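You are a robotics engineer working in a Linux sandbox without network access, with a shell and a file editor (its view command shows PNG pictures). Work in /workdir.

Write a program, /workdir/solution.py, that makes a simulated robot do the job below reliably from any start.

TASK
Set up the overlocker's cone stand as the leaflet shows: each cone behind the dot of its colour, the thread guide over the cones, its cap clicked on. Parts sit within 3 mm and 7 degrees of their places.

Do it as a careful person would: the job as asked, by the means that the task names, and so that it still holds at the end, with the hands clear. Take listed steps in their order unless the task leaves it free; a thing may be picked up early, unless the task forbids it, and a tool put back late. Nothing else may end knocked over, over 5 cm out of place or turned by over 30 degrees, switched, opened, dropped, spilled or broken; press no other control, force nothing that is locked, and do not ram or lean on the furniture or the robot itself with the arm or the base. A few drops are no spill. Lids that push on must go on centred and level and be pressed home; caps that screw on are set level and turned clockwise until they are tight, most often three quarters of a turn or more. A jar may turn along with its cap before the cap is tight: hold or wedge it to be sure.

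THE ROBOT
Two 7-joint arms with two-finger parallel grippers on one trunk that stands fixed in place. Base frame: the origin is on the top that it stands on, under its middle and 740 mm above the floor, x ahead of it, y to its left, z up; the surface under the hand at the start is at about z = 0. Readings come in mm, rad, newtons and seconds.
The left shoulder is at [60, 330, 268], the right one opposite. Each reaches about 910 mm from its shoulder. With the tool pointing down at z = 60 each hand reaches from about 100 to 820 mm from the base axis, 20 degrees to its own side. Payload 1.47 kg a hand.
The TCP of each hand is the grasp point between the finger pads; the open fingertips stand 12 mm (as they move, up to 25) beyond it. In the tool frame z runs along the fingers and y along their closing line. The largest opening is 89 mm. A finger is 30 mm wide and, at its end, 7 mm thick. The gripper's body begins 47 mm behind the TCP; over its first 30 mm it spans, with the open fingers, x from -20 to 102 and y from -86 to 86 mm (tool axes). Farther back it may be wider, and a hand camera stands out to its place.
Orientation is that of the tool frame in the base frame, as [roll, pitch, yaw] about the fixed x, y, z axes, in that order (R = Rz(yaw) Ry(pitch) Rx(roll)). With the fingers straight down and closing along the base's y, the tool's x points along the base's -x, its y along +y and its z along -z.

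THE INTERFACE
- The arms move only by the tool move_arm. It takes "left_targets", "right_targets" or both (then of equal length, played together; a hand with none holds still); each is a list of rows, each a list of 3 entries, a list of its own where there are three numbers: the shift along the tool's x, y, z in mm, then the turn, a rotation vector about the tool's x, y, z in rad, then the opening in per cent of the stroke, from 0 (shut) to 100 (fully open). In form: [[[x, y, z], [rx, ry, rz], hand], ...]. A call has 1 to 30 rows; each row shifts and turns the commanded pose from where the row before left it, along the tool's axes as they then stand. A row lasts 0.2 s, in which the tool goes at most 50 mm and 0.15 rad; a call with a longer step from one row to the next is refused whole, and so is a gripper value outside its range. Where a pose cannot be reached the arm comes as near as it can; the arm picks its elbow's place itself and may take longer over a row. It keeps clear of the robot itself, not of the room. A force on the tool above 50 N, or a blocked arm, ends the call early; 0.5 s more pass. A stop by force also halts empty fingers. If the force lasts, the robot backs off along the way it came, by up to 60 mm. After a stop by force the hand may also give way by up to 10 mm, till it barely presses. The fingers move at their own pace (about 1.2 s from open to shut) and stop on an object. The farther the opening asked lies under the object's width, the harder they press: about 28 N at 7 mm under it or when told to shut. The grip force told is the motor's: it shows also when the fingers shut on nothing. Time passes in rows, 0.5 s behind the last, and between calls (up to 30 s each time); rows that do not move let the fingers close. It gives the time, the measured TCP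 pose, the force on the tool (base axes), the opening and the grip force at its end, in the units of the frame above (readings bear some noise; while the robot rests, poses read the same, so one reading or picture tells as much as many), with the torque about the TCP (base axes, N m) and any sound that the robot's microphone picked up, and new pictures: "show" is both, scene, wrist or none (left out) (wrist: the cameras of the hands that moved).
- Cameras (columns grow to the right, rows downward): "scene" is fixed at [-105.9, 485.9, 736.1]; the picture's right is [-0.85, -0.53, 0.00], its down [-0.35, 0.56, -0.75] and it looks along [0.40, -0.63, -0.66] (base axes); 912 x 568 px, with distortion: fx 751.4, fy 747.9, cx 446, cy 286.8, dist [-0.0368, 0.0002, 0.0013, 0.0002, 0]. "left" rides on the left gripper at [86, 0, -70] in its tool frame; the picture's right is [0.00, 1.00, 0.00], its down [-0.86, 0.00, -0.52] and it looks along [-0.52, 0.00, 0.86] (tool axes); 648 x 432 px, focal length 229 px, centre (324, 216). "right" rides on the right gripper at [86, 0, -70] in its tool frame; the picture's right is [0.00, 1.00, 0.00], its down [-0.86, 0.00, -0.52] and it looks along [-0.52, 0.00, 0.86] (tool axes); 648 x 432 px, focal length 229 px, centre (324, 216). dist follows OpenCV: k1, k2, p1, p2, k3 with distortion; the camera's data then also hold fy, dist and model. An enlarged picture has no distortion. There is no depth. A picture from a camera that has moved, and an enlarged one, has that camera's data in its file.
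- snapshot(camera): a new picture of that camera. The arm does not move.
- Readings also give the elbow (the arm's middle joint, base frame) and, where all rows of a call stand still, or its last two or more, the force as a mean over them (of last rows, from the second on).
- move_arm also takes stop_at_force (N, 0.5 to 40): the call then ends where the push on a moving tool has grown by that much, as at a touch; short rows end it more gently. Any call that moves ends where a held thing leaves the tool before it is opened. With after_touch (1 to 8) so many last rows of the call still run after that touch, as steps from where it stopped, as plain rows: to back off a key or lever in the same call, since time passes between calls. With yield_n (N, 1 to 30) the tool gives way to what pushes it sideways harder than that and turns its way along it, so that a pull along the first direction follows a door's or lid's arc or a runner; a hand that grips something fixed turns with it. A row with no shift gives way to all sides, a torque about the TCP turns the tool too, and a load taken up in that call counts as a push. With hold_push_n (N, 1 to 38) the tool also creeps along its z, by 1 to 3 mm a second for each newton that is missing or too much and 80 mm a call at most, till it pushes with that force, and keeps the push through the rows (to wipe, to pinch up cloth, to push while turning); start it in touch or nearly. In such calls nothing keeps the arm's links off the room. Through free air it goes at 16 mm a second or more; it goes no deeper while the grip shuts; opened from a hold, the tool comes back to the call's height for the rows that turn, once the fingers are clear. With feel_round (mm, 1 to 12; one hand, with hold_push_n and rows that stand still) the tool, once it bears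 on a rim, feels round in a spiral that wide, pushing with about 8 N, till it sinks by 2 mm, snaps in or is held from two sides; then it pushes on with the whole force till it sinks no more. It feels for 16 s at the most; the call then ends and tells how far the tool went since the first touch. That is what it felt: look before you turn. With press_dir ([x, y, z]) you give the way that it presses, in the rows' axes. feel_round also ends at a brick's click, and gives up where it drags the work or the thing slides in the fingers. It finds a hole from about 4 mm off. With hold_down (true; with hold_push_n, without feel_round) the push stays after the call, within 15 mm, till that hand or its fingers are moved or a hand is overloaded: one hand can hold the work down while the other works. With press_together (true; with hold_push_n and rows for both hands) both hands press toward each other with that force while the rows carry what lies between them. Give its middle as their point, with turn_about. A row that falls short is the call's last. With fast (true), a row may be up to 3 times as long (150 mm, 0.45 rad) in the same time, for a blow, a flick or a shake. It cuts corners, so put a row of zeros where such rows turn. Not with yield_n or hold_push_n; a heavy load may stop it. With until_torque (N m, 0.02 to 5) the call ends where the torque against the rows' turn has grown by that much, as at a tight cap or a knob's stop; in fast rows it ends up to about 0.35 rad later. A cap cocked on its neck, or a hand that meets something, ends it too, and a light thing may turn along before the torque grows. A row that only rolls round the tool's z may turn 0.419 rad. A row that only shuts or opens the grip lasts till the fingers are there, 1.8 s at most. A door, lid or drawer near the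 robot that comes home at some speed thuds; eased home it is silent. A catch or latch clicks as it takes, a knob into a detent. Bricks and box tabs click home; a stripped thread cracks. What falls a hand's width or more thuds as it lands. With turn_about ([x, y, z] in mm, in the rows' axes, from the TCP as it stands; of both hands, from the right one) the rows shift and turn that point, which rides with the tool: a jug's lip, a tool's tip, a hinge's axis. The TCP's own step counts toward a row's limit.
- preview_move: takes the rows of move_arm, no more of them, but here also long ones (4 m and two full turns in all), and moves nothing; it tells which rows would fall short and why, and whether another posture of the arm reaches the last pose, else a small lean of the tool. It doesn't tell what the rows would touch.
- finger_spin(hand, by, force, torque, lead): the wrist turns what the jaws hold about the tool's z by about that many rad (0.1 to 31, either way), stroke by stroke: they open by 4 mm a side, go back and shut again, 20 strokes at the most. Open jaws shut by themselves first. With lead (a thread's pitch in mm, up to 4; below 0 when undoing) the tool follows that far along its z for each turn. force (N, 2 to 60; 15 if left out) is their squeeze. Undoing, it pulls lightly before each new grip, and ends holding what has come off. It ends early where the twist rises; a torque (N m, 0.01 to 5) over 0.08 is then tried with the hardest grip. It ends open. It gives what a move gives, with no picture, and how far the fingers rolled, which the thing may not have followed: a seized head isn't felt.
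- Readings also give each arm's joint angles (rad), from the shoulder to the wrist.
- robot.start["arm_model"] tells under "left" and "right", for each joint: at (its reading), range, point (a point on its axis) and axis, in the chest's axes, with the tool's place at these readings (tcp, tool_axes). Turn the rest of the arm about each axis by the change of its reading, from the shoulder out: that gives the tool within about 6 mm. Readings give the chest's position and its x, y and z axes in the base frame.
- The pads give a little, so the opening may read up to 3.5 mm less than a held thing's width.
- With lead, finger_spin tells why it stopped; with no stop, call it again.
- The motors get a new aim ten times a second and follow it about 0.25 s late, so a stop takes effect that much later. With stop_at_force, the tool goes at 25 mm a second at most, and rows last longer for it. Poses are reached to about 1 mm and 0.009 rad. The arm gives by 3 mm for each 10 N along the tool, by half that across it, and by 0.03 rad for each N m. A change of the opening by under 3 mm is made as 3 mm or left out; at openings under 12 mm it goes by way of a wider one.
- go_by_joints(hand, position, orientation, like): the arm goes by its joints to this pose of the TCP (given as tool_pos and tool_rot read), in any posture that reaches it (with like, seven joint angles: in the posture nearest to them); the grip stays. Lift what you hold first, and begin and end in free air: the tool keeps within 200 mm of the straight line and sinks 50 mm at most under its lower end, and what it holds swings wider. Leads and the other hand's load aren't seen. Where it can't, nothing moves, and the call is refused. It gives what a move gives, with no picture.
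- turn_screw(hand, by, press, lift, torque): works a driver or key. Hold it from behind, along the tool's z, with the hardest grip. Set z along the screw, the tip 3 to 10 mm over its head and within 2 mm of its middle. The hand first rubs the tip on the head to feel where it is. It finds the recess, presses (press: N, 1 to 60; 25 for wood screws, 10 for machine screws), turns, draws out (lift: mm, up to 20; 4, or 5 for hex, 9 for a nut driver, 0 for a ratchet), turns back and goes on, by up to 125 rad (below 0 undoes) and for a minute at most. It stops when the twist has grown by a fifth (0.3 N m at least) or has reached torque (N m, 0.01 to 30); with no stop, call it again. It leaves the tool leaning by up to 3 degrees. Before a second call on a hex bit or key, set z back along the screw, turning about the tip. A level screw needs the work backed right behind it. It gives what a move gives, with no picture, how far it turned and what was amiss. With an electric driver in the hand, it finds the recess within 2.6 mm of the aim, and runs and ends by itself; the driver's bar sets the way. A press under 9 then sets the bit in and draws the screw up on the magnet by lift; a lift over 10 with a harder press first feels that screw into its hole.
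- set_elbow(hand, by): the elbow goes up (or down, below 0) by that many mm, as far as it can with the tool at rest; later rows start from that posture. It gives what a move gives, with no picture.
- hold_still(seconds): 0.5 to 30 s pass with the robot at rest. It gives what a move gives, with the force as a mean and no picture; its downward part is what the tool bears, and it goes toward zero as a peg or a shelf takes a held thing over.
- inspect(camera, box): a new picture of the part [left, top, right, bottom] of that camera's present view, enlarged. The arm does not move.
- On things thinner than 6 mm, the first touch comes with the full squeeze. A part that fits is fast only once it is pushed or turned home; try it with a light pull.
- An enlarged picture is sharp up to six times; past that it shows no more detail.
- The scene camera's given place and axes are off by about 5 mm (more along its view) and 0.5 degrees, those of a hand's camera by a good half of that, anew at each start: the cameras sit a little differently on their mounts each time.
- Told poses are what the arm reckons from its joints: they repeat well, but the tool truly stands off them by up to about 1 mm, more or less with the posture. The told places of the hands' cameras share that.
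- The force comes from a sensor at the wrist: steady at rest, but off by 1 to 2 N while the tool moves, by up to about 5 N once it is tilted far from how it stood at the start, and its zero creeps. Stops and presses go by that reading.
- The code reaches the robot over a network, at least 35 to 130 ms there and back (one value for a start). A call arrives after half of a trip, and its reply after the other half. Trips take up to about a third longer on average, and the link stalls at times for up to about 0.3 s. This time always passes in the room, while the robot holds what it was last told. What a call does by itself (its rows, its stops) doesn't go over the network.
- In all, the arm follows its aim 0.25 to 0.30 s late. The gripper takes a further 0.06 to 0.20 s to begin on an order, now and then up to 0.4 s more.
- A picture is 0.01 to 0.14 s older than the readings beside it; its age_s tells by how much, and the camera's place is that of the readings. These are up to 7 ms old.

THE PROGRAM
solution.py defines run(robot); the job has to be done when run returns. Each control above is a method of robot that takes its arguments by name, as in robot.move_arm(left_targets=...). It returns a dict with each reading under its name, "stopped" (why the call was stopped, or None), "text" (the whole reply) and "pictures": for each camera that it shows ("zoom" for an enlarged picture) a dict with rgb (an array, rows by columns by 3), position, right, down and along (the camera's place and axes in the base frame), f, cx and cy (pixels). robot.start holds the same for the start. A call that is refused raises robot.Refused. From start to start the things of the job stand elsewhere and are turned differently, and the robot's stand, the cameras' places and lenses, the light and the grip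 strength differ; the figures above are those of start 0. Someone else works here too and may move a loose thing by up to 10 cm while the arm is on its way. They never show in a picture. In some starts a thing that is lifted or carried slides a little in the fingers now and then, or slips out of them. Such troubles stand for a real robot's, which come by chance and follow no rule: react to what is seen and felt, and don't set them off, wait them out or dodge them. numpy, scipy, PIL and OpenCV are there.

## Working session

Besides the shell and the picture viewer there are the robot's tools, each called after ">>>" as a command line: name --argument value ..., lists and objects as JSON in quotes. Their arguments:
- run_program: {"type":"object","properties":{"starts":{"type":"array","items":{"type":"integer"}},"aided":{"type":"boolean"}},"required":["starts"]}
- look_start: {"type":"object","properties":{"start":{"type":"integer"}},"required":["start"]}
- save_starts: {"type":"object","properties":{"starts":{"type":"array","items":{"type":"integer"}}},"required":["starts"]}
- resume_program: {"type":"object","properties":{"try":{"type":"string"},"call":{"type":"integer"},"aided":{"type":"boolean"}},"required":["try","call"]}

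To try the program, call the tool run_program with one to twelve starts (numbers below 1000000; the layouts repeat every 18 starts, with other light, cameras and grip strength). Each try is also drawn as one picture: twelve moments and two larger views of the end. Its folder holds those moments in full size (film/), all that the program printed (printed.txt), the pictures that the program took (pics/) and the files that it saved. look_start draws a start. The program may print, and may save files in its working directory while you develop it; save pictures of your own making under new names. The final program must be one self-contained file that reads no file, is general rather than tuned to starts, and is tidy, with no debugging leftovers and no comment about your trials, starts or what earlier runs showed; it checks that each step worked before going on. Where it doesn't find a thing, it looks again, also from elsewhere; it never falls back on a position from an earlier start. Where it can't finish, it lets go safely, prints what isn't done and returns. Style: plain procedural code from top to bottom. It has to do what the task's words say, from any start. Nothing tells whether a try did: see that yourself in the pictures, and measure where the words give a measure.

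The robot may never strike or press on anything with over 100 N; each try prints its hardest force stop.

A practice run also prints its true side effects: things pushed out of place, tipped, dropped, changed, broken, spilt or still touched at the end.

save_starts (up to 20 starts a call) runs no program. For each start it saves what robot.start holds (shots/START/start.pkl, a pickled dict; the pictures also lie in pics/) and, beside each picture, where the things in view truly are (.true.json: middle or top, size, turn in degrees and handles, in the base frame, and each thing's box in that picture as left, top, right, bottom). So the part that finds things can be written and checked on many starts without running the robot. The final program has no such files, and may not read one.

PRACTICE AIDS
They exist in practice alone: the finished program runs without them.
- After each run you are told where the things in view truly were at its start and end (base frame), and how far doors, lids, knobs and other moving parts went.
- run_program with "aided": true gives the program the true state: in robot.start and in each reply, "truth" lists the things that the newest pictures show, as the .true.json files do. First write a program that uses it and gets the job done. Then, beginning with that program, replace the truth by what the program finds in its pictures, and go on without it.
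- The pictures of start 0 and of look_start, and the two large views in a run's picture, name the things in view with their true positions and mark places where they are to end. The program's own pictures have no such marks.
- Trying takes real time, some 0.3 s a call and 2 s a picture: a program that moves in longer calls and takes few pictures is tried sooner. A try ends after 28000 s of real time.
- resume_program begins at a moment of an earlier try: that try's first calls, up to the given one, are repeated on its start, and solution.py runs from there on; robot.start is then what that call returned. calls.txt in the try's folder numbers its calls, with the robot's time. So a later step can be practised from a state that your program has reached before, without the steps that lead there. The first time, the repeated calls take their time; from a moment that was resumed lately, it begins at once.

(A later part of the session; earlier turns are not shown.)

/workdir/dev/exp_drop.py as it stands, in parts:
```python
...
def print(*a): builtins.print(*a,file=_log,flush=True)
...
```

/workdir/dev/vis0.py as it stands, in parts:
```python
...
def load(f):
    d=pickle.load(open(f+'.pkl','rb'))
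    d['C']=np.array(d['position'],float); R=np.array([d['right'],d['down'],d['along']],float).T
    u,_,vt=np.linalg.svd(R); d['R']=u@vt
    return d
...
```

```bash
cd /workdir && cat src/b_motion.py && cat src/c_stub.py
```

```text
# ---------------------------------------------------------------- moving the arms

SHOULDERS = {'left': np.array([60.0, 330.0, 268.0]), 'right': np.array([60.0, -330.0, 268.0])}
OUTWARD = {'left': 1, 'right': -1}
UPPER_ARM, FOREARM, WRIST_OFFSET, HAND_LENGTH = 297.7, 351.2, 76.0, 247.0
STROKE = 89.2
DOWN = turn(y=np.pi)                        # fingers straight down, closing along the base's y


def fingertips(opening):
    """How far the fingertips stand beyond the TCP."""
    return np.sqrt(55 ** 2 - (opening / 2 - 8.2) ** 2) - 30


def bearing(hand, pose):
    return np.arctan2(pose[1, 3] - SHOULDERS[hand][1], pose[0, 3] - SHOULDERS[hand][0])


def radius(hand, pose):
    return np.linalg.norm(pose[:2, 3] - SHOULDERS[hand][:2])


def around(hand, angle, distance, z, twist):
    """A downward tool pose given about the arm's own axis; twist 0 has the camera on the inside."""
    return shift(*SHOULDERS[hand][:2], z) @ turn(z=angle) @ shift(distance) @ turn(z=twist) @ DOWN


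def posture(hand, tool, flipped):
    """The arm with its elbow up at this tool pose, or None if it is too near a limit there.

    With the wrist flipped over, the hand gets close to the arm's own base but less far out.
    """
    axis = tool[:3, 2]
    back = tool[:3, 3] - HAND_LENGTH * axis - SHOULDERS[hand]
    forearm = unit(back * [1, 1, 0])
    for _ in range(5):
        wrist = back + (1 if flipped else -1) * WRIST_OFFSET * unit(forearm - forearm @ axis * axis)
        span = np.linalg.norm(wrist)
        if not 172 < span < 632:
            return None
        q1 = np.arctan2(wrist[1], wrist[0])
        q2 = (np.arctan2(np.hypot(*wrist[:2]), wrist[2]) - 0.1773
              - np.arccos((UPPER_ARM ** 2 + span ** 2 - FOREARM ** 2) / (2 * UPPER_ARM * span)))
        q4 = np.arccos((span ** 2 - UPPER_ARM ** 2 - FOREARM ** 2) / (2 * UPPER_ARM * FOREARM)) + 0.4
        frame = (turn(z=q1) @ turn(y=q2 + q4))[:3, :3]
        forearm = frame[:, 2]
    rest = frame.T @ tool[:3, :3] * [-1, -1, 1]
    mirror = -OUTWARD[hand]
    q5 = mirror * np.arctan2(rest[1, 2], rest[0, 2])
    q6 = np.arccos(np.clip(rest[2, 2], -1, 1))
    q7 = mirror * np.arctan2(rest[2, 1], -rest[2, 0])
    if flipped:
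        if not -1.2 < q5 < 0.25 or q6 > 1.6:
            return None
        q5, q6, q7 = min(q5 + np.pi, 2.85), -q6, wrapped(q7 + np.pi)
    if abs(q7) > (2.75 if flipped else 2.85) or abs(q5) > 2.85 or not 0.4 < abs(q6) < 2.6 or abs(q1) > 2.6:
        return None
    return SimpleNamespace(angles=[mirror * q1, q2, 0, q4, q5, q6, q7], span=span,
                           wrist=wrist + SHOULDERS[hand], forearm=forearm)


def tool_pose(job, hand):
    pose = shift(*job.now[hand + '_tool_pos'])
    pose[:3, :3] = Rotation.from_euler('xyz', job.now[hand + '_tool_rot']).as_matrix()
    return pose


def command(job, hand, control, /, **arguments):
    """Runs one control that moves an arm, and returns why it stopped early ('' if it did not)."""
    job.now = control(**arguments)
    stopped = job.now['stopped'] or ''
    job.heard += ' ' + str(job.now.get('heard', ''))
    job.aim[hand] = tool_pose(job, hand)
    if 'left the tool' in stopped and job.held:
        raise Mishap('it slipped out of the fingers')
    if 'out of reach' in job.now['text']:
        raise Mishap(f'the {hand} arm fell short')
    return stopped


def rows_to(job, hand, goal, step):
    """Equal rows that lead straight from the commanded pose to the goal."""
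    start = job.aim[hand]
    way = start[:3, :3].T @ (goal[:3, 3] - start[:3, 3])
    spin = Rotation.from_matrix(start[:3, :3].T @ goal[:3, :3]).as_rotvec()
    count = 1 + int(max(np.linalg.norm(way) / step, np.linalg.norm(spin) / 0.14))
    return [[(turn(*spin * i / count)[:3, :3].T @ way / count).tolist(), (spin / count).tolist(),
             min(100.0, job.opening[hand] / STROKE * 100)] for i in range(count)]


def line(job, hand, goal, step=45, touch=None):
    """Moves straight to the goal. With `touch` (N) it ends at a contact, and then returns True."""
    start = job.aim[hand]
    rows = rows_to(job, hand, goal, step)
    guard = {'stop_at_force': touch} if touch else {}
    for first in range(0, len(rows), 30):
        stopped = command(job, hand, job.robot.move_arm, **{hand + '_targets': rows[first:first + 30]}, **guard)
        if stopped and not touch:
            raise Mishap('the hand met something on its way')
        if stopped:
            if "row's line" in stopped:
                way = unit(goal[:3, 3] - start[:3, 3])
                reached = start[:3, 3] + way * ((job.aim[hand][:3, 3] - start[:3, 3]) @ way)
                job.aim[hand] = shift(*reached - goal[:3, 3]) @ goal
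            return True
    if np.linalg.norm(job.aim[hand][:3, 3] - goal[:3, 3]) < 2.5:
        job.aim[hand] = goal
    return False


def in_reach(job, hand, goal):
    rows = rows_to(job, hand, goal, 45)
    return 'every row is in reach' in job.robot.preview_move(**{hand + '_targets': rows})['text']


def set_fingers(job, hand, opening):
    aim = job.aim[hand]
    job.opening[hand] = opening
    command(job, hand, job.robot.move_arm, **{hand + '_targets': rows_to(job, hand, aim, 1)})
    job.aim[hand] = aim


def press(job, hand, force, seconds=1.2, **options):
    rows = rows_to(job, hand, job.aim[hand], 1) * round(seconds / 0.2)
    return command(job, hand, job.robot.move_arm, **{hand + '_targets': rows}, hold_push_n=force, **options)


def arc(hand, start, goal, flipped, count):
    """Poses on the way round the arm's own axis, with the wrist rolling through its free range."""
    ends = []
    for pose in (start, goal):
        twist = heading(pose) - bearing(hand, pose)
        place = [bearing(hand, pose), radius(hand, pose), pose[2, 3], wrapped(twist) if flipped else twist % (2 * np.pi)]
        slant = inverse(around(hand, *place)) @ pose
        ends.append(np.r_[place, Rotation.from_matrix(slant[:3, :3]).as_rotvec()])
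    return [around(hand, *place[:4]) @ turn(*place[4:]) for place in np.linspace(*ends, count + 1)[1:]]


def by_joints(job, hand, goal, flipped):
    """Goes to a pose by the joints, which also puts the elbow back up. Returns False if it cannot."""
    arm = posture(hand, goal, flipped)
    if arm is None:
        return False
    try:
        stopped = command(job, hand, job.robot.go_by_joints, hand=hand, position=goal[:3, 3].tolist(),
                          orientation=Rotation.from_matrix(goal[:3, :3]).as_euler('xyz').tolist(),
                          like=[float(angle) for angle in arm.angles])
    except job.robot.Refused:
        return False
    if stopped:
        raise Mishap('the arm met something on its way')
    job.aim[hand] = goal
    return True


def leaning(hand, pose):
    """The pose leant sideways, which takes a flipped wrist off its limit."""
    angle = bearing(hand, pose)
    place = shift(*pose[:3, 3])
    return place @ turn(*0.2 * OUTWARD[hand] * np.array([np.cos(angle), np.sin(angle), 0])) @ inverse(place) @ pose


def swing(job, hand, goal, flipped):
    """Goes to a pose through free air, by the first of three ways that the arm allows."""
    def by_way_of(poses):
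        return all(by_joints(job, hand, pose, flipped) for pose in poses)

    legs = 1 + int(abs(bearing(hand, goal) - bearing(hand, job.aim[hand])) / 1.4)
    if by_way_of(arc(hand, job.aim[hand], goal, flipped, legs)):
        return
    if not job.held:
        raise Mishap(f'the {hand} arm cannot go there')
    way = [job.aim[hand]] + arc(hand, job.aim[hand], goal, flipped, legs)
    if not (flipped and by_way_of([leaning(hand, pose) for pose in way] + [goal])):
        for pose in arc(hand, job.aim[hand], goal, flipped, 4):
            line(job, hand, pose)


def is_flipped(job, hand):
    return job.now[hand + '_joint angles'][5] < 0


def raised(job, tool, hang=25.0):
    """The tool drawn back along its axis till what hangs under it passes over everything."""
    return tool @ shift(z=(job.tallest + 55 + hang - tool[2, 3]) / tool[2, 2])


def sideways(job, hand):
    """The nearer of the two twists that suit the wrist both ways round."""
    twist = wrapped(heading(job.aim[hand]) - bearing(hand, job.aim[hand]))
    return np.pi / 2 if twist > 0 else -np.pi / 2


def park(job, hand):
    swing(job, hand, around(hand, 1.3 * OUTWARD[hand], 450, 330, sideways(job, hand)), is_flipped(job, hand))


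def travel(job, hand, goal, flipped):
    """Brings a raised hand to another raised pose, after the other arm has made way."""
    for other in job.at_work - {hand}:
        park(job, other)
    job.at_work = {hand}
    if flipped != is_flipped(job, hand):
        open_air = around(hand, np.clip(bearing(hand, goal), -0.7, 0.7), 330, 370, sideways(job, hand))
        swing(job, hand, open_air, not flipped)
        swing(job, hand, open_air, flipped)
    swing(job, hand, goal, flipped)


# ---- aided stand-ins (dev only)
import pickle,time
REC=[]; NAMES={'spool pin':'pin','felt cushion':'felt','cone holder':'holder','thick mast':'thick mast','thin mast':'thin mast','thread guide':'guide','mast cap':'cap'}
CAMERA=shift(86,0,-70); CAMERA[:3,:3]=np.array([[0,1,0],[-0.8554,0,-0.518],[-0.518,0,0.8554]]).T
def keep(job,hand,reply,tag,**more):
    pic=dict(reply['pictures'].get('zoom') or reply['pictures'][hand]); n=len(REC)
    cv2.imwrite(f'p{n:03d}.png',pic.pop('rgb')[...,::-1])
    REC.append(dict(pic=pic,hand=hand,tag=tag,tool=tool_pose(job,hand),w=job.now[hand+'_grip_width'],truth=reply.get('truth',[]),**more))
    pickle.dump(REC,open('rec.pkl','wb'))
    return from_truth(job,reply.get('truth',[]))
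def from_truth(job,truth):
    out=[]
    for t in truth:
        kind=NAMES.get(t['name'],'cone' if 'overlock cone' in t['name'] else None)
        if not kind: continue
        c=np.array(t['centre']); R=np.eye(4)
        if t['tilt']>3 and hasattr(job,'mat'):
            q=moved(inverse(job.mat),[c])[0,:2]; k=np.argmax(np.abs(q)-job.mat_size/2); d=np.zeros(2); d[k]=np.sign(q[k])
            R=turn(z=np.arctan2(d[1],d[0]))@turn(y=np.radians(t['tilt']))
        T=shift(*c)@R@shift(23 if kind=='guide' else 0,0,-HANDLING[kind].height/2)
        if kind in('thick mast',) and abs(T[2,3]-9.5)<.1: T[2,3]=9
        o=thing(kind,T,t['name'].split()[0] if kind=='cone' else None); o.tilt=t['tilt']; out.append(o)
    return out
def wide(job,hand,tag): return keep(job,hand,job.robot.snapshot(camera=hand),tag)
def close_up(job,hand,points,margin,tag,**more):
    c=moved(inverse(tool_pose(job,hand)@CAMERA),points); uv=228.8*c[:,:2]/c[:,2:]+[324,216]; m=228.8*margin/c[:,2].mean()
    lo,hi=uv.min(0)-m,uv.max(0)+m; half=min(216,max(36,(hi-lo)[1]/2,(hi-lo)[0]/3))*np.array([1.5,1]); mid=np.clip((lo+hi)/2,half,[648,432]-half)
    return keep(job,hand,job.robot.inspect(camera=hand,box=[int(v) for v in (*(mid-half),*(mid+half))]),tag,**more)
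def head(kind,pose,n):
    s=SKINS[kind]; return moved(pose,s[s[:,2]>=s[:,2].max()-n])
def merge(job,found):
    for f in found:
        if f.tilt>40 or any(b.kind==f.kind and apart(b.pose,f.pose)<15 for b in job.built): continue
        same=[t for t in job.things if t.kind==f.kind and t.colour==f.colour and (apart(t.pose,f.pose)<25 or f.kind not in('pin','felt','holder'))]
        if same:
            if apart(same[0].pose,f.pose)>3: print('MOVED',f.kind,same[0].pose[:3,3],f.pose[:3,3])
            same[0].pose=f.pose
        else: job.things.append(f); print('new',f.kind,f.pose[:3,3].round(),f.tilt)
def survey(job,n=0):
    for hand,angles in (('right',(-1.25,-.35,.55)),('left',(-.75,.15))):
        for a in angles:
            travel(job,hand,around(hand,a,380,340,np.pi),False)
            if job.opening[hand]<80: set_fingers(job,hand,STROKE)
            merge(job,wide(job,hand,'survey'))
            if n==0:
                for x in (-130,130): merge(job,close_up(job,hand,moved(around(hand,a,330,20,0),[[0,x,0]]),190,'survey2'))
def get_bearings(job):
    truth=job.robot.start['truth']; pins=[t['centre'] for t in truth if t['name']=='spool pin']
    x=pins[0][0]; y=[p[1] for p in pins]; y0=min((0,50,100,150,200,300),key=lambda d:sum(min(abs(v-d-17-52*k) for k in range(4)) for v in y))
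    job.plate=thing('plate',shift(x+25,y0-200,9)); job.mat=shift(x+97.5,y0-200,9); job.mat_size=np.array([265.,870]); job.dots=COLOURS
    job.built+=[job.plate,thing('rack',shift(x,y0+95,9)),thing('block',shift(x+175,y0-35,9)),thing('block',shift(x+125,y0-355,9))]
    job.clutter=np.array([[x+288+d,y0+v,30+2*d] for d in range(0,60,15) for v in range(-400,1,15)],float)
    job.things+=[thing('thick mast',shift(x+175,y0-35,9)),thing('thin mast',shift(x+125,y0-355,9)),thing('guide',shift(x+205,y0-200,21))]
    if globals().get('QUICK'): merge(job,from_truth(job,truth)); return
    survey(job)
    for hand in ('left','right'):
        y=min((-76,-38,0,38,76),key=lambda y:abs(radius(hand,job.plate.pose@shift(0,y))-400)); spot=job.plate.pose@shift(0,y); a=bearing(hand,spot)
        for dx,dy,z,tw in ((0,0,250,.6),(0,0,190,.6),(0,0,190,2.2),(0,0,250,3.14),(0,0,190,-2.2),(0,0,190,-.6),(40,-50*OUTWARD[hand],250,-1.5)):
            goal=shift(dx,dy,z-9)@spot@turn(z=a+tw)@DOWN
            if posture(hand,goal,False): travel(job,hand,goal,False); wide(job,hand,'cal')
            else: print('no cal pose',hand,dx,dy,z,tw)
        line(job,hand,shift(z=300-job.aim[hand][2,3])@job.aim[hand])
def look_again(job,hand): merge(job,wide(job,hand,'again'))
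def measure_loose(job,hand,item):
    found=[f for f in close_up(job,hand,head(item.kind,item.pose,60 if item.kind in('pin','thick mast') else 120) if item.kind!='guide' else moved(item.pose,oblong(60,30,14,-15)),14,'loose',kind=item.kind,pose=item.pose,colour=item.colour) if f.kind==item.kind and apart(f.pose,item.pose)<25]
    if found: item.pose=found[0].pose
    else: print('no truth in zoom',item.kind)
    return True if found or item.kind in('pin','guide','thin mast','thick mast') else False
def measure_seat(job,hand,kind,slot):
    seat=seat_of(job,kind,slot); h=HANDLING[kind]
    found=close_up(job,hand,moved(seat,np.vstack([disc(14,h.depth),disc(14,h.depth-(35 if kind in('cone','felt','holder') else 12))])),12,'seat',kind=kind,pose=seat)
    print('  seat truth',[(f.kind,f.pose[:3,3].round(1).tolist(),f.tilt) for f in found if apart(f.pose,seat)<40])
    if kind=='cap': job.fitted['guide',0].pose=job.plate.pose@shift(SOCKET-8,0,235.3)
def measure_grip(job,hand,plan):
    kind=plan.item.kind; T=tool_pose(job,hand)@inverse(plan.grip)
    found=close_up(job,hand,moved(T,SKINS[kind] if kind!='guide' else oblong(60,30,14,-15)),10,'grip',kind=kind,pose=T,colour=plan.item.colour)
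    print('  grip truth',[((inverse(tool_pose(job,hand))@f.pose@shift(z=HANDLING[kind].height/2))[:3,3].round(1)-(inverse(plan.grip)@shift(z=HANDLING[kind].height/2))[:3,3],f.tilt) for f in found if f.kind==kind and np.linalg.norm(f.pose[:3,3]-T[:3,3])<40])
    return plan.grip
def sits(job,hand,placed):
    found=close_up(job,hand,head(placed.kind,placed.pose,60) if placed.kind!='guide' else moved(placed.pose,oblong(60,30,14,-15)),14,'sits',kind=placed.kind,pose=placed.pose,colour=placed.colour)
    print('  sits truth',[((f.pose[:3,3]-placed.pose[:3,3]).round(1),f.tilt) for f in found if f.kind==placed.kind and apart(f.pose,placed.pose)<40])
    return True
```

```bash
cd /workdir && cat src/d_plan.py && cat src/e_job.py && cat src/z_dev.py
```

```text
# ---------------------------------------------------------------- choosing how to take and place a part

COLUMN = np.vstack([disc(1, z) for z in range(0, 331, 30)])


def take_stock(job):
    """Gathers the points that the hands keep clear of."""
    job.skins = [(item, moved(item.pose, SKINS[item.kind])) for item in job.things + job.built]
    job.tallest = max([points[:, 2].max() for _, points in job.skins] + [150.0])


def obstacles(job, hand, pose, without=None):
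    """The points of everything near a pose, and those of the two arms' bases."""
    points = np.vstack([points for item, points in job.skins if item is not without] + [job.clutter])
    bases = np.vstack([COLUMN * [size, size, 1] + [*SHOULDERS[arm][:2], 0]
                       for arm in SHOULDERS for size in [62 if arm == hand else 125]])
    return [group[np.linalg.norm(group[:, :2] - pose[:2, 3], axis=1) < 260] for group in (points, bases)]


def ground(job, points):
    """The height of the table or the mat under these points."""
    inside = np.abs(moved(inverse(job.mat), points)[:, :2]) < job.mat_size / 2
    return MAT * inside.all(axis=1)


def hand_clearances(tool, opening, tip, points):
    """The gaps between the points and the hand's pieces, each taken with all that lies behind it."""
    half = opening / 2
    # lowest x, highest x, half width in y, front z
    pieces = np.array([[-15, 15, half + 8, tip], [-15, 15, half + 15, tip - 8], [-18, 18, half + 28, -15],
                       [-18, 18, half + 44, -35], [-37, 102, 50, -47], [-56, 102, 55, -82]]).T[:, :, None]
    x, y, z = moved(inverse(tool), points).T
    outside = np.maximum([np.maximum(pieces[0] - x, x - pieces[1]), np.abs(y) - pieces[2], z - pieces[3]], 0)
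    return np.linalg.norm(outside, axis=0).min(axis=1, initial=100)


def grips(kind, pitches):
    """Poses of the tool in a part's frame, with the hand leaning by each pitch about the closing line."""
    handling = HANDLING[kind]
    for pitch in pitches:
        aside = 11 * np.sign(pitch)
        height = max(handling.tips, 2 + 4 * abs(np.tan(pitch)))
        grip = shift(z=height) @ turn(y=pitch) @ DOWN @ shift(aside, 0, -fingertips(handling.width))
        for spin in (0, np.pi) if handling.sides == 1 else (0,):
            yield abs(pitch), turn(z=spin) @ grip


def stances(job, hand, kind, pose, grip, hang, without=None):
    """The best way in each of the arm's two postures to hold a part that stands at this pose."""
    handling = HANDLING[kind]
    points, bases = obstacles(job, hand, pose, without)
    beside = points[np.linalg.norm(moved(inverse(pose), points)[:, :2], axis=1) > handling.width / 2 + 6]
    beside, tall = np.vstack([beside, bases]), points[points[:, 2] > 100]
    tip = fingertips(handling.width)
    corners = np.vstack([oblong(30, handling.width, tip), oblong(30, handling.width + 16, tip),
                         oblong(30, handling.wide + 16, fingertips(handling.wide))])
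    best = {}
    for spin in np.linspace(0, 2 * np.pi, handling.sides or 36, endpoint=False):
        tool = pose @ turn(z=spin) @ grip
        tips = moved(tool, corners)
        if tool[2, 2] > -0.5 or (tips[:, 2] < ground(job, tips)).any():
            continue
        gaps = None
        for flipped in (False, True):
            arm = posture(hand, tool, flipped)
            high = arm and posture(hand, raised(job, tool, hang), flipped)
            if not high:
                continue
            if gaps is None:
                gaps = hand_clearances(tool, handling.wide, tip, beside)
            joints = arm.wrist - np.outer([0, 70, 140], arm.forearm)
            room = np.r_[gaps, np.linalg.norm(tall[:, None] - joints, axis=2).min(initial=200) - 55]
            if room.min() < 2:
                continue
            roll = arm.angles[6]
            cost = (np.sum(12 / room) + flipped + (max(0, high.span - 560) / 20) ** 2
                    + (max(0, 200 - arm.span) / 12) ** 2 + (3 * max(0, abs(roll) - 2.2)) ** 2
                    + 0.2 * abs(roll - job.now[hand + '_joint angles'][6]))
            if any(name == hand and np.allclose(tool, other, atol=0.3) for name, other in job.barred):
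                cost += 50
            if flipped not in best or cost < best[flipped].cost:
                best[flipped] = SimpleNamespace(cost=cost, tool=tool, spin=spin, flipped=flipped)
    return best


def hang_of(grip):
    return max(25.0, grip[2, 3])


def plan_part(job, items, seat, askew=True):
    """The cheapest plan to bring one of these like things to the seat, or None.

    The wrist cannot turn over with a load. A thing that can only be taken askew, or only in a way
    that does not reach the seat, gets a plan without a `put`: it is first set down somewhere better.
    """
    take_stock(job)
    kind, plans = items[0].kind, []
    for pitches in [(0.0,), (0.3, -0.3, 0.55, -0.55, 0.8, -0.8)][:2 if askew and kind in STANDS_ALONE else 1]:
        for hand in SHOULDERS:
            for pitch, grip in grips(kind, pitches):
                rest = seat @ shift(z=HANDLING[kind].short)
                puts = {} if pitch else stances(job, hand, kind, rest, grip, hang_of(grip))
                for item in items if puts or kind in STANDS_ALONE else []:
                    for take in stances(job, hand, kind, item.pose, grip, hang_of(grip), item).values():
                        cost = (take.cost + 20 * pitch + 6 * (job.at_work != {hand})
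                                + 5 * (take.flipped != is_flipped(job, hand)))
                        put = puts.get(take.flipped)
                        if put or kind in STANDS_ALONE:
                            plans.append(SimpleNamespace(cost=cost + (put.cost if put else 40), item=item,
                                                         hand=hand, grip=grip, take=take, put=put))
        if plans and min(plan.cost for plan in plans) < 60:
            break
    return min(plans, key=lambda plan: plan.cost, default=None)


def free_spot(job, plan, seat):
    """A clear place on the mat from where the held part can go on to its seat, and the stance there."""
    take_stock(job)
    kind = plan.item.kind
    length, width = job.mat_size / 2 - 38
    spots = moved(job.mat, [[x, y, 0] for x in np.linspace(-length, length, 9) for y in np.linspace(-width, width, 33)])
    points = np.vstack([points for _, points in job.skins])[::3]
    room = np.array([np.linalg.norm(points[:, :2] - spot[:2], axis=1).min() for spot in spots])
    detour = sum(np.linalg.norm(spots[:, :2] - pose[:2, 3], axis=1) for pose in (plan.item.pose, seat))
    options = []
    for index in np.argsort(detour / 20 - np.minimum(room, 65)):
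        spot = shift(*spots[index])
        put = room[index] > 36 and stances(job, plan.hand, kind, spot, plan.grip, hang_of(plan.grip)).get(plan.take.flipped)
        onward = put and plan_part(job, [thing(kind, spot)], seat, askew=False)
        if onward and onward.put:
            options.append((put.cost + onward.cost, spot, put))
        if len(options) == 8:
            break
    if not options:
        raise Mishap('there is no room to set it down')
    return min(options, key=lambda option: option[0])[1:]


# ---------------------------------------------------------------- taking and placing a part

def is_holding(job, hand, kind):
    return (job.now[hand + '_gripper_force'] > 1.5
            and abs(job.now[hand + '_grip_width'] - HANDLING[kind].width) < 5.5)


def take(job, plan, seat):
    """Looks at the part again and again on the way to it, and lifts it.

    Returns the plan that was followed, or None if the looks call for another approach.
    """
    hand, item = plan.hand, plan.item
    handling = HANDLING[item.kind]
    job.opening[hand] = handling.wide
    travel(job, hand, raised(job, plan.take.tool), plan.take.flipped)
    expected = item.pose
    look_again(job, hand)
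    if apart(item.pose, expected) > 15:
        return None
    above = shift(z=plan.grip[2, 3] - handling.height - 55)
    if not in_reach(job, hand, plan.take.tool):
        job.barred.append((hand, plan.take.tool))
        return None
    line(job, hand, plan.take.tool @ above)
    if not measure_loose(job, hand, item):
        forget(job, item)
        raise Mishap('it is not where it was seen')
    fresh = plan_part(job, [item], seat)
    if (fresh is None or fresh.hand != hand or fresh.take.flipped != plan.take.flipped
            or lean(inverse(plan.take.tool) @ fresh.take.tool) > 0.1
            or abs(wrapped(heading(fresh.take.tool) - heading(plan.take.tool))) > 0.4):
        rise(job, hand)
        return None
    tool = fresh.take.tool
    line(job, hand, tool @ shift(z=handling.tips - handling.height - 12))
    if line(job, hand, tool, step=5, touch=6):
        raise Mishap('the fingers met something on the way down')
    set_fingers(job, hand, handling.squeeze if fresh.put else max(0, handling.squeeze - 3))
    if not is_holding(job, hand, item.kind):
        raise Mishap('the fingers did not close on it')
    forget(job, item)
    job.held = fresh
    if line(job, hand, tool @ shift(z=-28), step=5, touch=12):
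        raise Mishap('it does not come free')
    line(job, hand, raised(job, tool, hang_of(fresh.grip)))
    return fresh


def let_go(job, hand, kind):
    job.held = None
    set_fingers(job, hand, HANDLING[kind].wide)


def set_down(job, plan, seat):
    """Stands the held part on a clear piece of the mat, from where it can be taken squarely."""
    hand = plan.hand
    spot, put = free_spot(job, plan, seat)
    travel(job, hand, raised(job, put.tool, hang_of(plan.grip)), put.flipped)
    line(job, hand, put.tool @ shift(z=-20))
    line(job, hand, shift(z=-1) @ put.tool, step=2.5, touch=4)
    let_go(job, hand, plan.item.kind)
    job.things.append(thing(plan.item.kind, spot, plan.item.colour))
    take_stock(job)
    rise(job, hand)


def ease_in(job, hand, kind, seat, grip):
    """Lowers the held part into its seat by feel. Returns whether it went all the way."""
    handling = HANDLING[kind]
    mouth, bottom = handling.depth, handling.short

    def height():
        return (inverse(seat) @ tool_pose(job, hand) @ inverse(grip))[2, 3]

    def lower(to, step):
        way = seat[:3, 2] * (to - (inverse(seat) @ job.aim[hand] @ inverse(grip))[2, 3])
        return line(job, hand, shift(*way) @ job.aim[hand], step, touch=5)

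    line(job, hand, seat @ shift(z=mouth + 6) @ grip)
    if lower(mouth - 5, 1.5) and height() > mouth - 4:
        press(job, hand, 9, feel_round=4)
        if height() > mouth - 2.5:
            return False
    for _ in range(4):
        if height() < bottom + 10 or not lower(bottom + 6, 5):
            if not lower(bottom if bottom else -3, 2):
                return True
        if height() < bottom + 3:
            return True
        press(job, hand, 10, seconds=0.8, yield_n=2)
    return height() < bottom + 3


def click_on(job, hand, seat):
    """Presses the cap till it snaps: in the fingers first, then harder with the shut fingertips."""
    job.heard = ''
    press(job, hand, 16, seconds=1.6)
    let_go(job, hand, 'cap')
    if 'snap' not in job.heard:
        top = seat @ shift(z=HANDLING['cap'].height + fingertips(0)) @ turn(z=heading(job.aim[hand]) - heading(seat)) @ DOWN
        line(job, hand, top @ shift(z=-40))
        set_fingers(job, hand, 0)
        line(job, hand, top @ shift(z=-12))
        line(job, hand, top @ shift(z=3), step=1.5, touch=4)
        press(job, hand, 34, seconds=2)
    return 'snap' in job.heard


def put_in(job, plan, slot):
    """Carries the held part to its seat, fits it, lets go, and looks whether it sits there."""
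    hand, kind, put = plan.hand, plan.item.kind, plan.put
    handling = HANDLING[kind]
    travel(job, hand, raised(job, put.tool, hang_of(plan.grip)), put.flipped)
    for _ in range(3):
        # The guide's arm would hide the mast from the camera, so that look is from one side.
        aside = 35 if kind == 'guide' else 0
        seat = seat_of(job, kind, slot) @ turn(z=put.spin)
        line(job, hand, seat @ shift(0, aside, handling.depth + handling.gap) @ plan.grip)
        measure_seat(job, hand, kind, slot)
        grip = measure_grip(job, hand, plan)
        seat = seat_of(job, kind, slot) @ turn(z=put.spin)
        if aside:
            line(job, hand, seat @ shift(z=handling.depth + 25) @ grip)
        if ease_in(job, hand, kind, seat, grip):
            break
    else:
        raise Mishap('it does not go into its seat')
    clicked = click_on(job, hand, seat) if kind == 'cap' else let_go(job, hand, kind) is None
    placed = thing(kind, seat_of(job, kind, slot), plan.item.colour)
    top = placed.pose[2, 3] + max(handling.height, handling.depth)
    line(job, hand, job.aim[hand] @ shift(z=job.aim[hand][2, 3] - top - 65))
    if not sits(job, hand, placed):
        raise Mishap('it does not sit in its place')
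    job.built.append(placed)
    job.fitted[kind, slot] = placed
    take_stock(job)
    rise(job, hand)
    if not clicked:
        print('The cap sits on its stud, but no click was heard.')


def seat_of(job, kind, slot):
    """Where a part's foot belongs, by what it rests on."""
    if kind == 'pin':
        return job.plate.pose @ shift(0, SLOTS[slot], PLATE - 18)
    if kind == 'felt':
        return job.fitted['pin', slot].pose @ shift(z=18)
    if kind in ('holder', 'cone'):
        return job.fitted['pin', slot].pose @ shift(z=28)
    if kind == 'thick mast':
        return job.plate.pose @ shift(SOCKET, 0, 8.3)
    if kind == 'thin mast':
        return job.fitted['thick mast', 0].pose @ shift(z=138)
    if kind == 'guide':
        return job.fitted['thin mast', 0].pose @ shift(z=89)
    return job.fitted['guide', 0].pose @ shift(z=14)


def rise(job, hand, hang=25.0):
    high = raised(job, job.aim[hand], hang)
    if high[2, 3] > job.aim[hand][2, 3] + 5:
        line(job, hand, high)


def put_back(job, plan):
    """Returns the held part to where it came from."""
    hand, tool = plan.hand, plan.take.tool
    rise(job, hand, hang_of(plan.grip))
    travel(job, hand, raised(job, tool, hang_of(plan.grip)), plan.take.flipped)
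    line(job, hand, tool @ shift(z=-40))
    line(job, hand, tool, step=2.5, touch=5)
    job.things.append(plan.item)
    take_stock(job)


def back_off(job, kind):
    """After a mishap: frees the working hand safely and takes it up out of the way."""
    for hand in job.at_work:
        job.aim[hand] = tool_pose(job, hand)
        if job.held and is_holding(job, hand, kind):
            job.barred += [(hand, job.held.put.tool)] if job.held.put else []
            put_back(job, job.held)
        let_go(job, hand, kind)
        rise(job, hand)


def fit_part(job, kind, slot):
    """Gets one part into its place, trying afresh after each mishap. Returns whether it is there."""
    colour = job.dots[slot] if kind == 'cone' else None
    surveys = 0
    for _ in range(14):
        try:
            seat = seat_of(job, kind, slot)
            items = [item for item in job.things if item.kind == kind and item.colour == colour]
            plan = plan_part(job, items, seat) if items else None
            if plan is None:
                surveys += 1
                if surveys > 3:
                    return False
                survey(job, surveys)
                continue
            plan = take(job, plan, seat)
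            if plan and plan.put:
                put_in(job, plan, slot)
                return True
            if plan:
                set_down(job, plan, seat)
        except Mishap as mishap:
            print(f'{kind} {slot + 1}: {mishap}')
            back_off(job, kind)
    return False


STEPS = ([(kind, slot) for kind in ('pin', 'felt', 'holder', 'cone') for slot in range(4)]
         + [(kind, 0) for kind in ('thick mast', 'thin mast', 'guide', 'cap')])


def run(robot):
    job = SimpleNamespace(robot=robot, now=robot.start, heard='', at_work=set(SHOULDERS), held=None,
                          things=[], built=[], fitted={}, barred=[], tallest=180.0, clutter=np.zeros((0, 3)),
                          opening={hand: STROKE for hand in SHOULDERS},
                          mounts={hand: np.eye(4) for hand in SHOULDERS})
    job.aim = {hand: tool_pose(job, hand) for hand in SHOULDERS}
    get_bearings(job)
    for index, (kind, slot) in enumerate(STEPS):
        if not fit_part(job, kind, slot):
            print('Not done:', ', '.join(f'{kind} {slot + 1}' for kind, slot in STEPS[index:]))
            break
    for hand in job.at_work:
        park(job, hand)


# ---- dev wrapper
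import builtins,traceback
_log=open('log.txt','w')
np.set_printoptions(precision=1,suppress=True,linewidth=200)
def print(*a): builtins.print(*a,file=_log,flush=True)
_KNOWN=('time','text','pictures','truth','arm_model','stopped','head pan, tilt')
class _Spy:
    def __init__(s,r): s.r=r; s.n=0; s.start=r.start; s.Refused=r.Refused
    def __getattr__(s,name):
        def f(**k):
            s.n+=1; h=k.get('hand') or k.get('camera') or ('left' if 'left_targets' in k else 'right')
            try: r=getattr(s.r,name)(**k)
            except s.r.Refused as e: print('#%d REFUSED'%s.n,name,str(e)[:200],np.array(k.get('position',0))); raise
            if name=='preview_move':
                if 'every row' not in r['text']: print('#%d preview'%s.n,r['text'][:250])
            elif name not in('snapshot','inspect'):
                ex={a:b for a,b in r.items() if not a.startswith(('left_','right_','chest','right joints','left joints','stopped in')) and a not in _KNOWN}
                opt={a:b for a,b in k.items() if a in('stop_at_force','hold_push_n','feel_round','yield_n')}
                print('   #%d %.0fs %s %s'%(s.n,r['time'],h[0],'J' if name=='go_by_joints' else 'm'),np.array(r[h+'_tool_pos']),'F',np.array(r[h+'_contact_force']),'w',r[h+'_grip_width'],r[h+'_gripper_force'],list(opt.values()) or '',np.array(r[h+'_joint angles']) if name=='go_by_joints' else '',(r['stopped'] or '')[:90].replace('the force on the tool changed by as much as was asked','touch'),ex or '')
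            return r
        return f
_run,_take,_fit=run,take,fit_part
def take(job,plan,seat):
    print(' take',plan.item.kind,plan.item.pose[:3,3],'lean %.2f'%lean(plan.item.pose),plan.hand,'cost %.0f'%plan.cost,'flip',plan.take.flipped,plan.put and plan.put.flipped,'toollean %.2f'%(np.pi-lean(plan.take.tool)))
    return _take(job,plan,seat)
def fit_part(job,kind,slot):
    print('==',kind,slot); return _fit(job,kind,slot)
def run(robot):
    try: _run(_Spy(robot))
    except Exception: print('CRASH',traceback.format_exc())
```

```bash
cd /workdir; ls runs; ls runs/018_start25 | head -150 | tr '\n' ' '; cat dev/mont.py; cat dev/brief.sh; cat dev/mock.py
```

```text
002_start0
003_start0
004_start0
005_start16
006_start0
007_start0
008_start0
009_start0
010_start0
011_start0
011_start18
011_start36
012_start0
013_start0
013_start11
013_start14
014_start0
014_start11
014_start14
014_start7
015_start0
016_start0
017_start0
018_start18
018_start22
018_start23
018_start24
018_start25
018_start27
018_start29
018_start32
019_start29
020_start3
020_start38
020_start44
020_start47
calls.txt film film.png log.txt p000.png p001.png p002.png p003.png p004.png p005.png p006.png p007.png p008.png p009.png p010.png p011.png p012.png p013.png p014.png p015.png p016.png p017.png p018.png p019.png p020.png p021.png p022.png p023.png p024.png p025.png p026.png p027.png p028.png p029.png p030.png p031.png p032.png p033.png p034.png p035.png p036.png p037.png p038.png p039.png p040.png p041.png p042.png p043.png p044.png p045.png p046.png p047.png p048.png p049.png p050.png p051.png p052.png p053.png p054.png p055.png p056.png p057.png p058.png p059.png p060.png p061.png p062.png p063.png p064.png p065.png p066.png p067.png p068.png p069.png p070.png p071.png p072.png p073.png p074.png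 p075.png p076.png p077.png p078.png p079.png p080.png p081.png p082.png p083.png p084.png p085.png p086.png p087.png p088.png p089.png p090.png p091.png p092.png p093.png p094.png p095.png p096.png p097.png p098.png p099.png p100.png p101.png p102.png p103.png p104.png p105.png p106.png p107.png p108.png p109.png p110.png p111.png p112.png p113.png p114.png p115.png p116.png p117.png p118.png p119.png p120.png p121.png p122.png p123.png p124.png p125.png p126.png p127.png p128.png p129.png p130.png p131.png p132.png p133.png p134.png p135.png p136.png p137.png p138.png p139.png p140.png p141.png p142.png p143.png p144.png p145.png import sys,cv2,numpy as np
def mont(files,out,cols=2,scale=1.0):
    ims=[]
    for f in files:
        im=cv2.imread(f)
        im=cv2.resize(im,(int(648*scale),int(432*scale)),interpolation=cv2.INTER_AREA)
        cv2.putText(im,f.split('/')[-1][:-4],(5,20),0,0.6,(0,255,255),2); ims.append(im)
    while len(ims)%cols: ims.append(ims[0]*0)
    cv2.imwrite(out,np.vstack([np.hstack(ims[i:i+cols]) for i in range(0,len(ims),cols)]))
if __name__=='__main__':
    d=sys.argv[1]; cols=int(sys.argv[2]); sc=float(sys.argv[3])
    mont([f'{d}/{n}.png' for n in sys.argv[4:]],'/workdir/tmp/m.png',cols,sc)
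#!/bin/bash
# brief.sh DIR... : events of a run
for d in "$@"; do echo "##### $d"; awk '/^==/{step=$0; next} /^ take/{take=$0; next} /heard|left the tool/ && /^   #/ {print step " |" $0; next} /^   #/{next} /truth|^new/{next} {print step " | " $0}' $d/log.txt | sed -E 's/#[0-9]+ (REFUSED|preview)/\1/' | cut -c1-${W:-210} | uniq -c | awk '{k=$0; sub(/^ *[0-9]+ /,"",k); if(!(k in s)){s[k]=1; print}}' | head -${N:-14}; done
import sys,os,pickle,json,numpy as np
from scipy.spatial.transform import Rotation as Ro
os.makedirs('/tmp/mock',exist_ok=True); os.chdir('/tmp/mock')
g={}; exec(open('/workdir/solution.py').read(),g)
i=int(sys.argv[1]); s=pickle.load(open(f'/workdir/shots/{i}/start.pkl','rb'))
truth=sum([json.load(open(f'/workdir/shots/{i}/pics/000_{c}.true.json'))['things'] for c in ('scene','left','right')],[])
truth+=[dict(name=n,centre=c,tilt=0) for n,c in (('thick mast',[357,-35,92]),('thin mast',[307,-355,66]),('thread guide',[364,-200,28]),('mast cap',[374,-591,19]))]
s['truth']=truth
class R:
    Refused=KeyError; start=s; cur=dict(s); kind=None
    def go_by_joints(x,hand,position,orientation,like):
        x.cur=dict(x.cur,**{hand+'_tool_pos':position,hand+'_tool_rot':orientation,hand+'_joint angles':like}); return x.cur
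    def move_arm(x,**k):
        h='left' if 'left_targets' in k else 'right'; p=np.array(x.cur[h+'_tool_pos']); M=Ro.from_euler('xyz',x.cur[h+'_tool_rot']).as_matrix()
        assert len(k[h+'_targets'])<=30
        for d,r,o in k[h+'_targets']:
            assert np.linalg.norm(d)<=50 and np.linalg.norm(r)<=.15 and 0<=o<=100
            p=p+M@d; M=M@Ro.from_rotvec(r).as_matrix()
        json.dumps(k)
        x.cur=dict(x.cur,**{h+'_tool_pos':list(p),h+'_tool_rot':list(Ro.from_matrix(M).as_euler('xyz')),h+'_grip_width':max(o*.892,g['HANDLING'][x.kind].width if x.kind else 0),h+'_gripper_force':20}); return x.cur
    def preview_move(x,**k): return {'text':'every row is in reach'}
    def snapshot(x,camera): return dict(x.cur,pictures={camera:dict(rgb=np.zeros((4,4,3),np.uint8))})
    def inspect(x,camera,box): return dict(x.cur,pictures={'zoom':dict(rgb=np.zeros((4,4,3),np.uint8))})
r=R(); f=g['fit_part']
def fp(job,kind,slot): r.kind=kind; return f(job,kind,slot)
g['fit_part']=fp
g['run'](r)
```

View /workdir/start0/pics/000_scene.png

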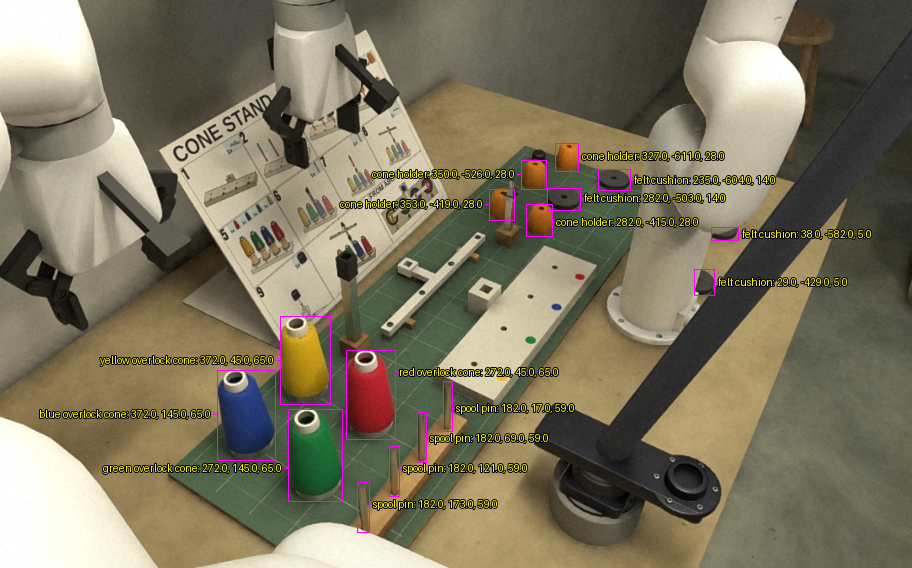

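```bash
cd /workdir && python3 dev/mont.py runs/018_start25 3 0.9 p000 p001 p002 p003 p006 p009 p012 p013 p014 && python3 -c "
import pickle
R=pickle.load(open('runs/018_start25/rec.pkl','rb'))
for i,r in enumerate(R): print(i,r['tag'],r['hand'][0],r.get('kind',''),round(r['pic']['f']),end=' | ')
print(R[0]['pic'], R[0]['truth'][:2])
"
```

```text
0 survey r  229 | 1 survey2 r  458 | 2 survey2 r  460 | 3 survey r  229 | 4 survey2 r  459 | 5 survey2 r  459 | 6 survey r  229 | 7 survey2 r  459 | 8 survey2 r  458 | 9 survey l  229 | 10 survey2 l  459 | 11 survey2 l  459 | 12 survey l  229 | 13 survey2 l  458 | 14 survey2 l  459 | 15 cal l  229 | 16 cal l  229 | 17 cal l  229 | 18 cal l  229 | 19 cal l  229 | 20 cal l  229 | 21 cal l  229 | 22 cal r  229 | 23 cal r  229 | 24 cal r  229 | 25 cal r  229 | 26 cal r  229 | 27 cal r  229 | 28 cal r  229 | 29 again r  229 | 30 loose r pin 1206 | 31 seat r pin 1373 | 32 grip r pin 575 | 33 sits r pin 1301 | 34 again r  229 | 35 loose r pin 1206 | 36 seat r pin 1373 | 37 grip r pin 575 | 38 sits r pin 1301 | 39 again r  229 | 40 loose r pin 1206 | 41 seat r pin 1373 | 42 grip r pin 575 | 43 sits r pin 1301 | 44 again r  229 | 45 loose r pin 1216 | 46 seat r pin 1373 | 47 grip r pin 575 | 48 sits r pin 1290 | 49 again r  229 | 50 loose r felt 857 | 51 seat r felt 1246 | 52 grip r felt 776 | 53 sits r felt 1177 | 54 again r  229 | 55 loose r felt 857 | 56 seat r felt 1246 | 57 grip r felt 776 | 58 sits r felt 1177 | 59 again r  229 | 60 loose r felt 831 | 61 again r  229 | 62 loose r felt 852 | 63 seat r felt 1236 | 64 grip r felt 776 | 65 sits r felt 1177 | 66 again r  229 | 67 loose r felt 883 | 68 again r  229 | 69 loose r felt 857 | 70 again r  229 | 71 loose r felt 857 | 72 again r  229 | 73 loose r felt 857 | 74 seat r felt 1236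 | 75 grip r felt 776 | 76 sits r felt 1177 | 77 again r  229 | 78 loose r holder 942 | 79 seat r holder 1301 | 80 grip r holder 706 | 81 sits r holder 1158 | 82 again r  229 | 83 loose r holder 933 | 84 again r  229 | 85 loose r holder 933 | 86 seat r holder 1301 | 87 grip r holder 706 | 88 sits r holder 1150 | 89 again r  229 | 90 loose r holder 933 | 91 seat r holder 1301 | 92 grip r holder 706 | 93 sits r holder 1150 | 94 again r  229 | 95 loose r holder 938 | 96 seat r holder 1301 | 97 grip r holder 706 | 98 sits r holder 1150 | 99 again r  229 | 100 loose r cone 755 | 101 seat r cone 1373 | 102 grip r cone 480 | 103 sits r cone 915 | 104 again r  229 | 105 loose r cone 760 | 106 seat r cone 1373 | 107 grip r cone 480 | 108 sits r cone 915 | 109 again r  229 | 110 loose r cone 757 | 111 seat r cone 1373 | 112 grip r cone 480 | 113 sits r cone 915 | 114 again r  229 | 115 loose r cone 755 | 116 seat r cone 1373 | 117 grip r cone 480 | 118 seat r cone 1373 | 119 grip r cone 480 | 120 seat r cone 1373 | 121 grip r cone 480 | 122 again r  229 | 123 loose r cone 755 | 124 seat r cone 1373 | 125 grip r cone 480 | 126 sits r cone 915 | 127 again r  229 | 128 loose r thick mast 1086 | 129 seat r thick mast 1373 | 130 grip r thick mast 552 | 131 sits r thick mast 1163 | 132 survey r  229 | 133 survey r  229 | 134 survey r  229 | 135 survey l  229 | 136 survey l  229 | 137 survey r  229 | 138 survey r  229 | 139 survey r  229 | 140 survey l  229 | 141 survey l  229 | 142 survey r  229 | 143 survey r  229 | 144 survey r  229 | 145 survey l  229 | 146 survey l  229 | {'position': array([ 206.7, -772.5,  409.4]), 'right': array([-0.9501, -0.3119,  0.0015]), 'down': array([-0.2666,  0.8145,  0.5151]), 'along': array([-0.1619,  0.489 , -0.8571]), 'f': 228.8, 'cx': 324.0, 'cy': 216.0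, 'age_s': 0.026} [{'name': 'spool pin', 'centre': [232.0, 173.0, 59.0], 'size': [8.0, 8.0, 100.0], 'yaw': -90.0, 'tilt': 0, 'foot_top_z': [9.0, 109.0]}, {'name': 'felt cushion', 'centre': [178.0, -425.0, 11.0], 'size': [54.0, 54.0, 10.0], 'yaw': -57.0, 'tilt': 13, 'foot_top_z': [-3.0, 24.0]}]
```

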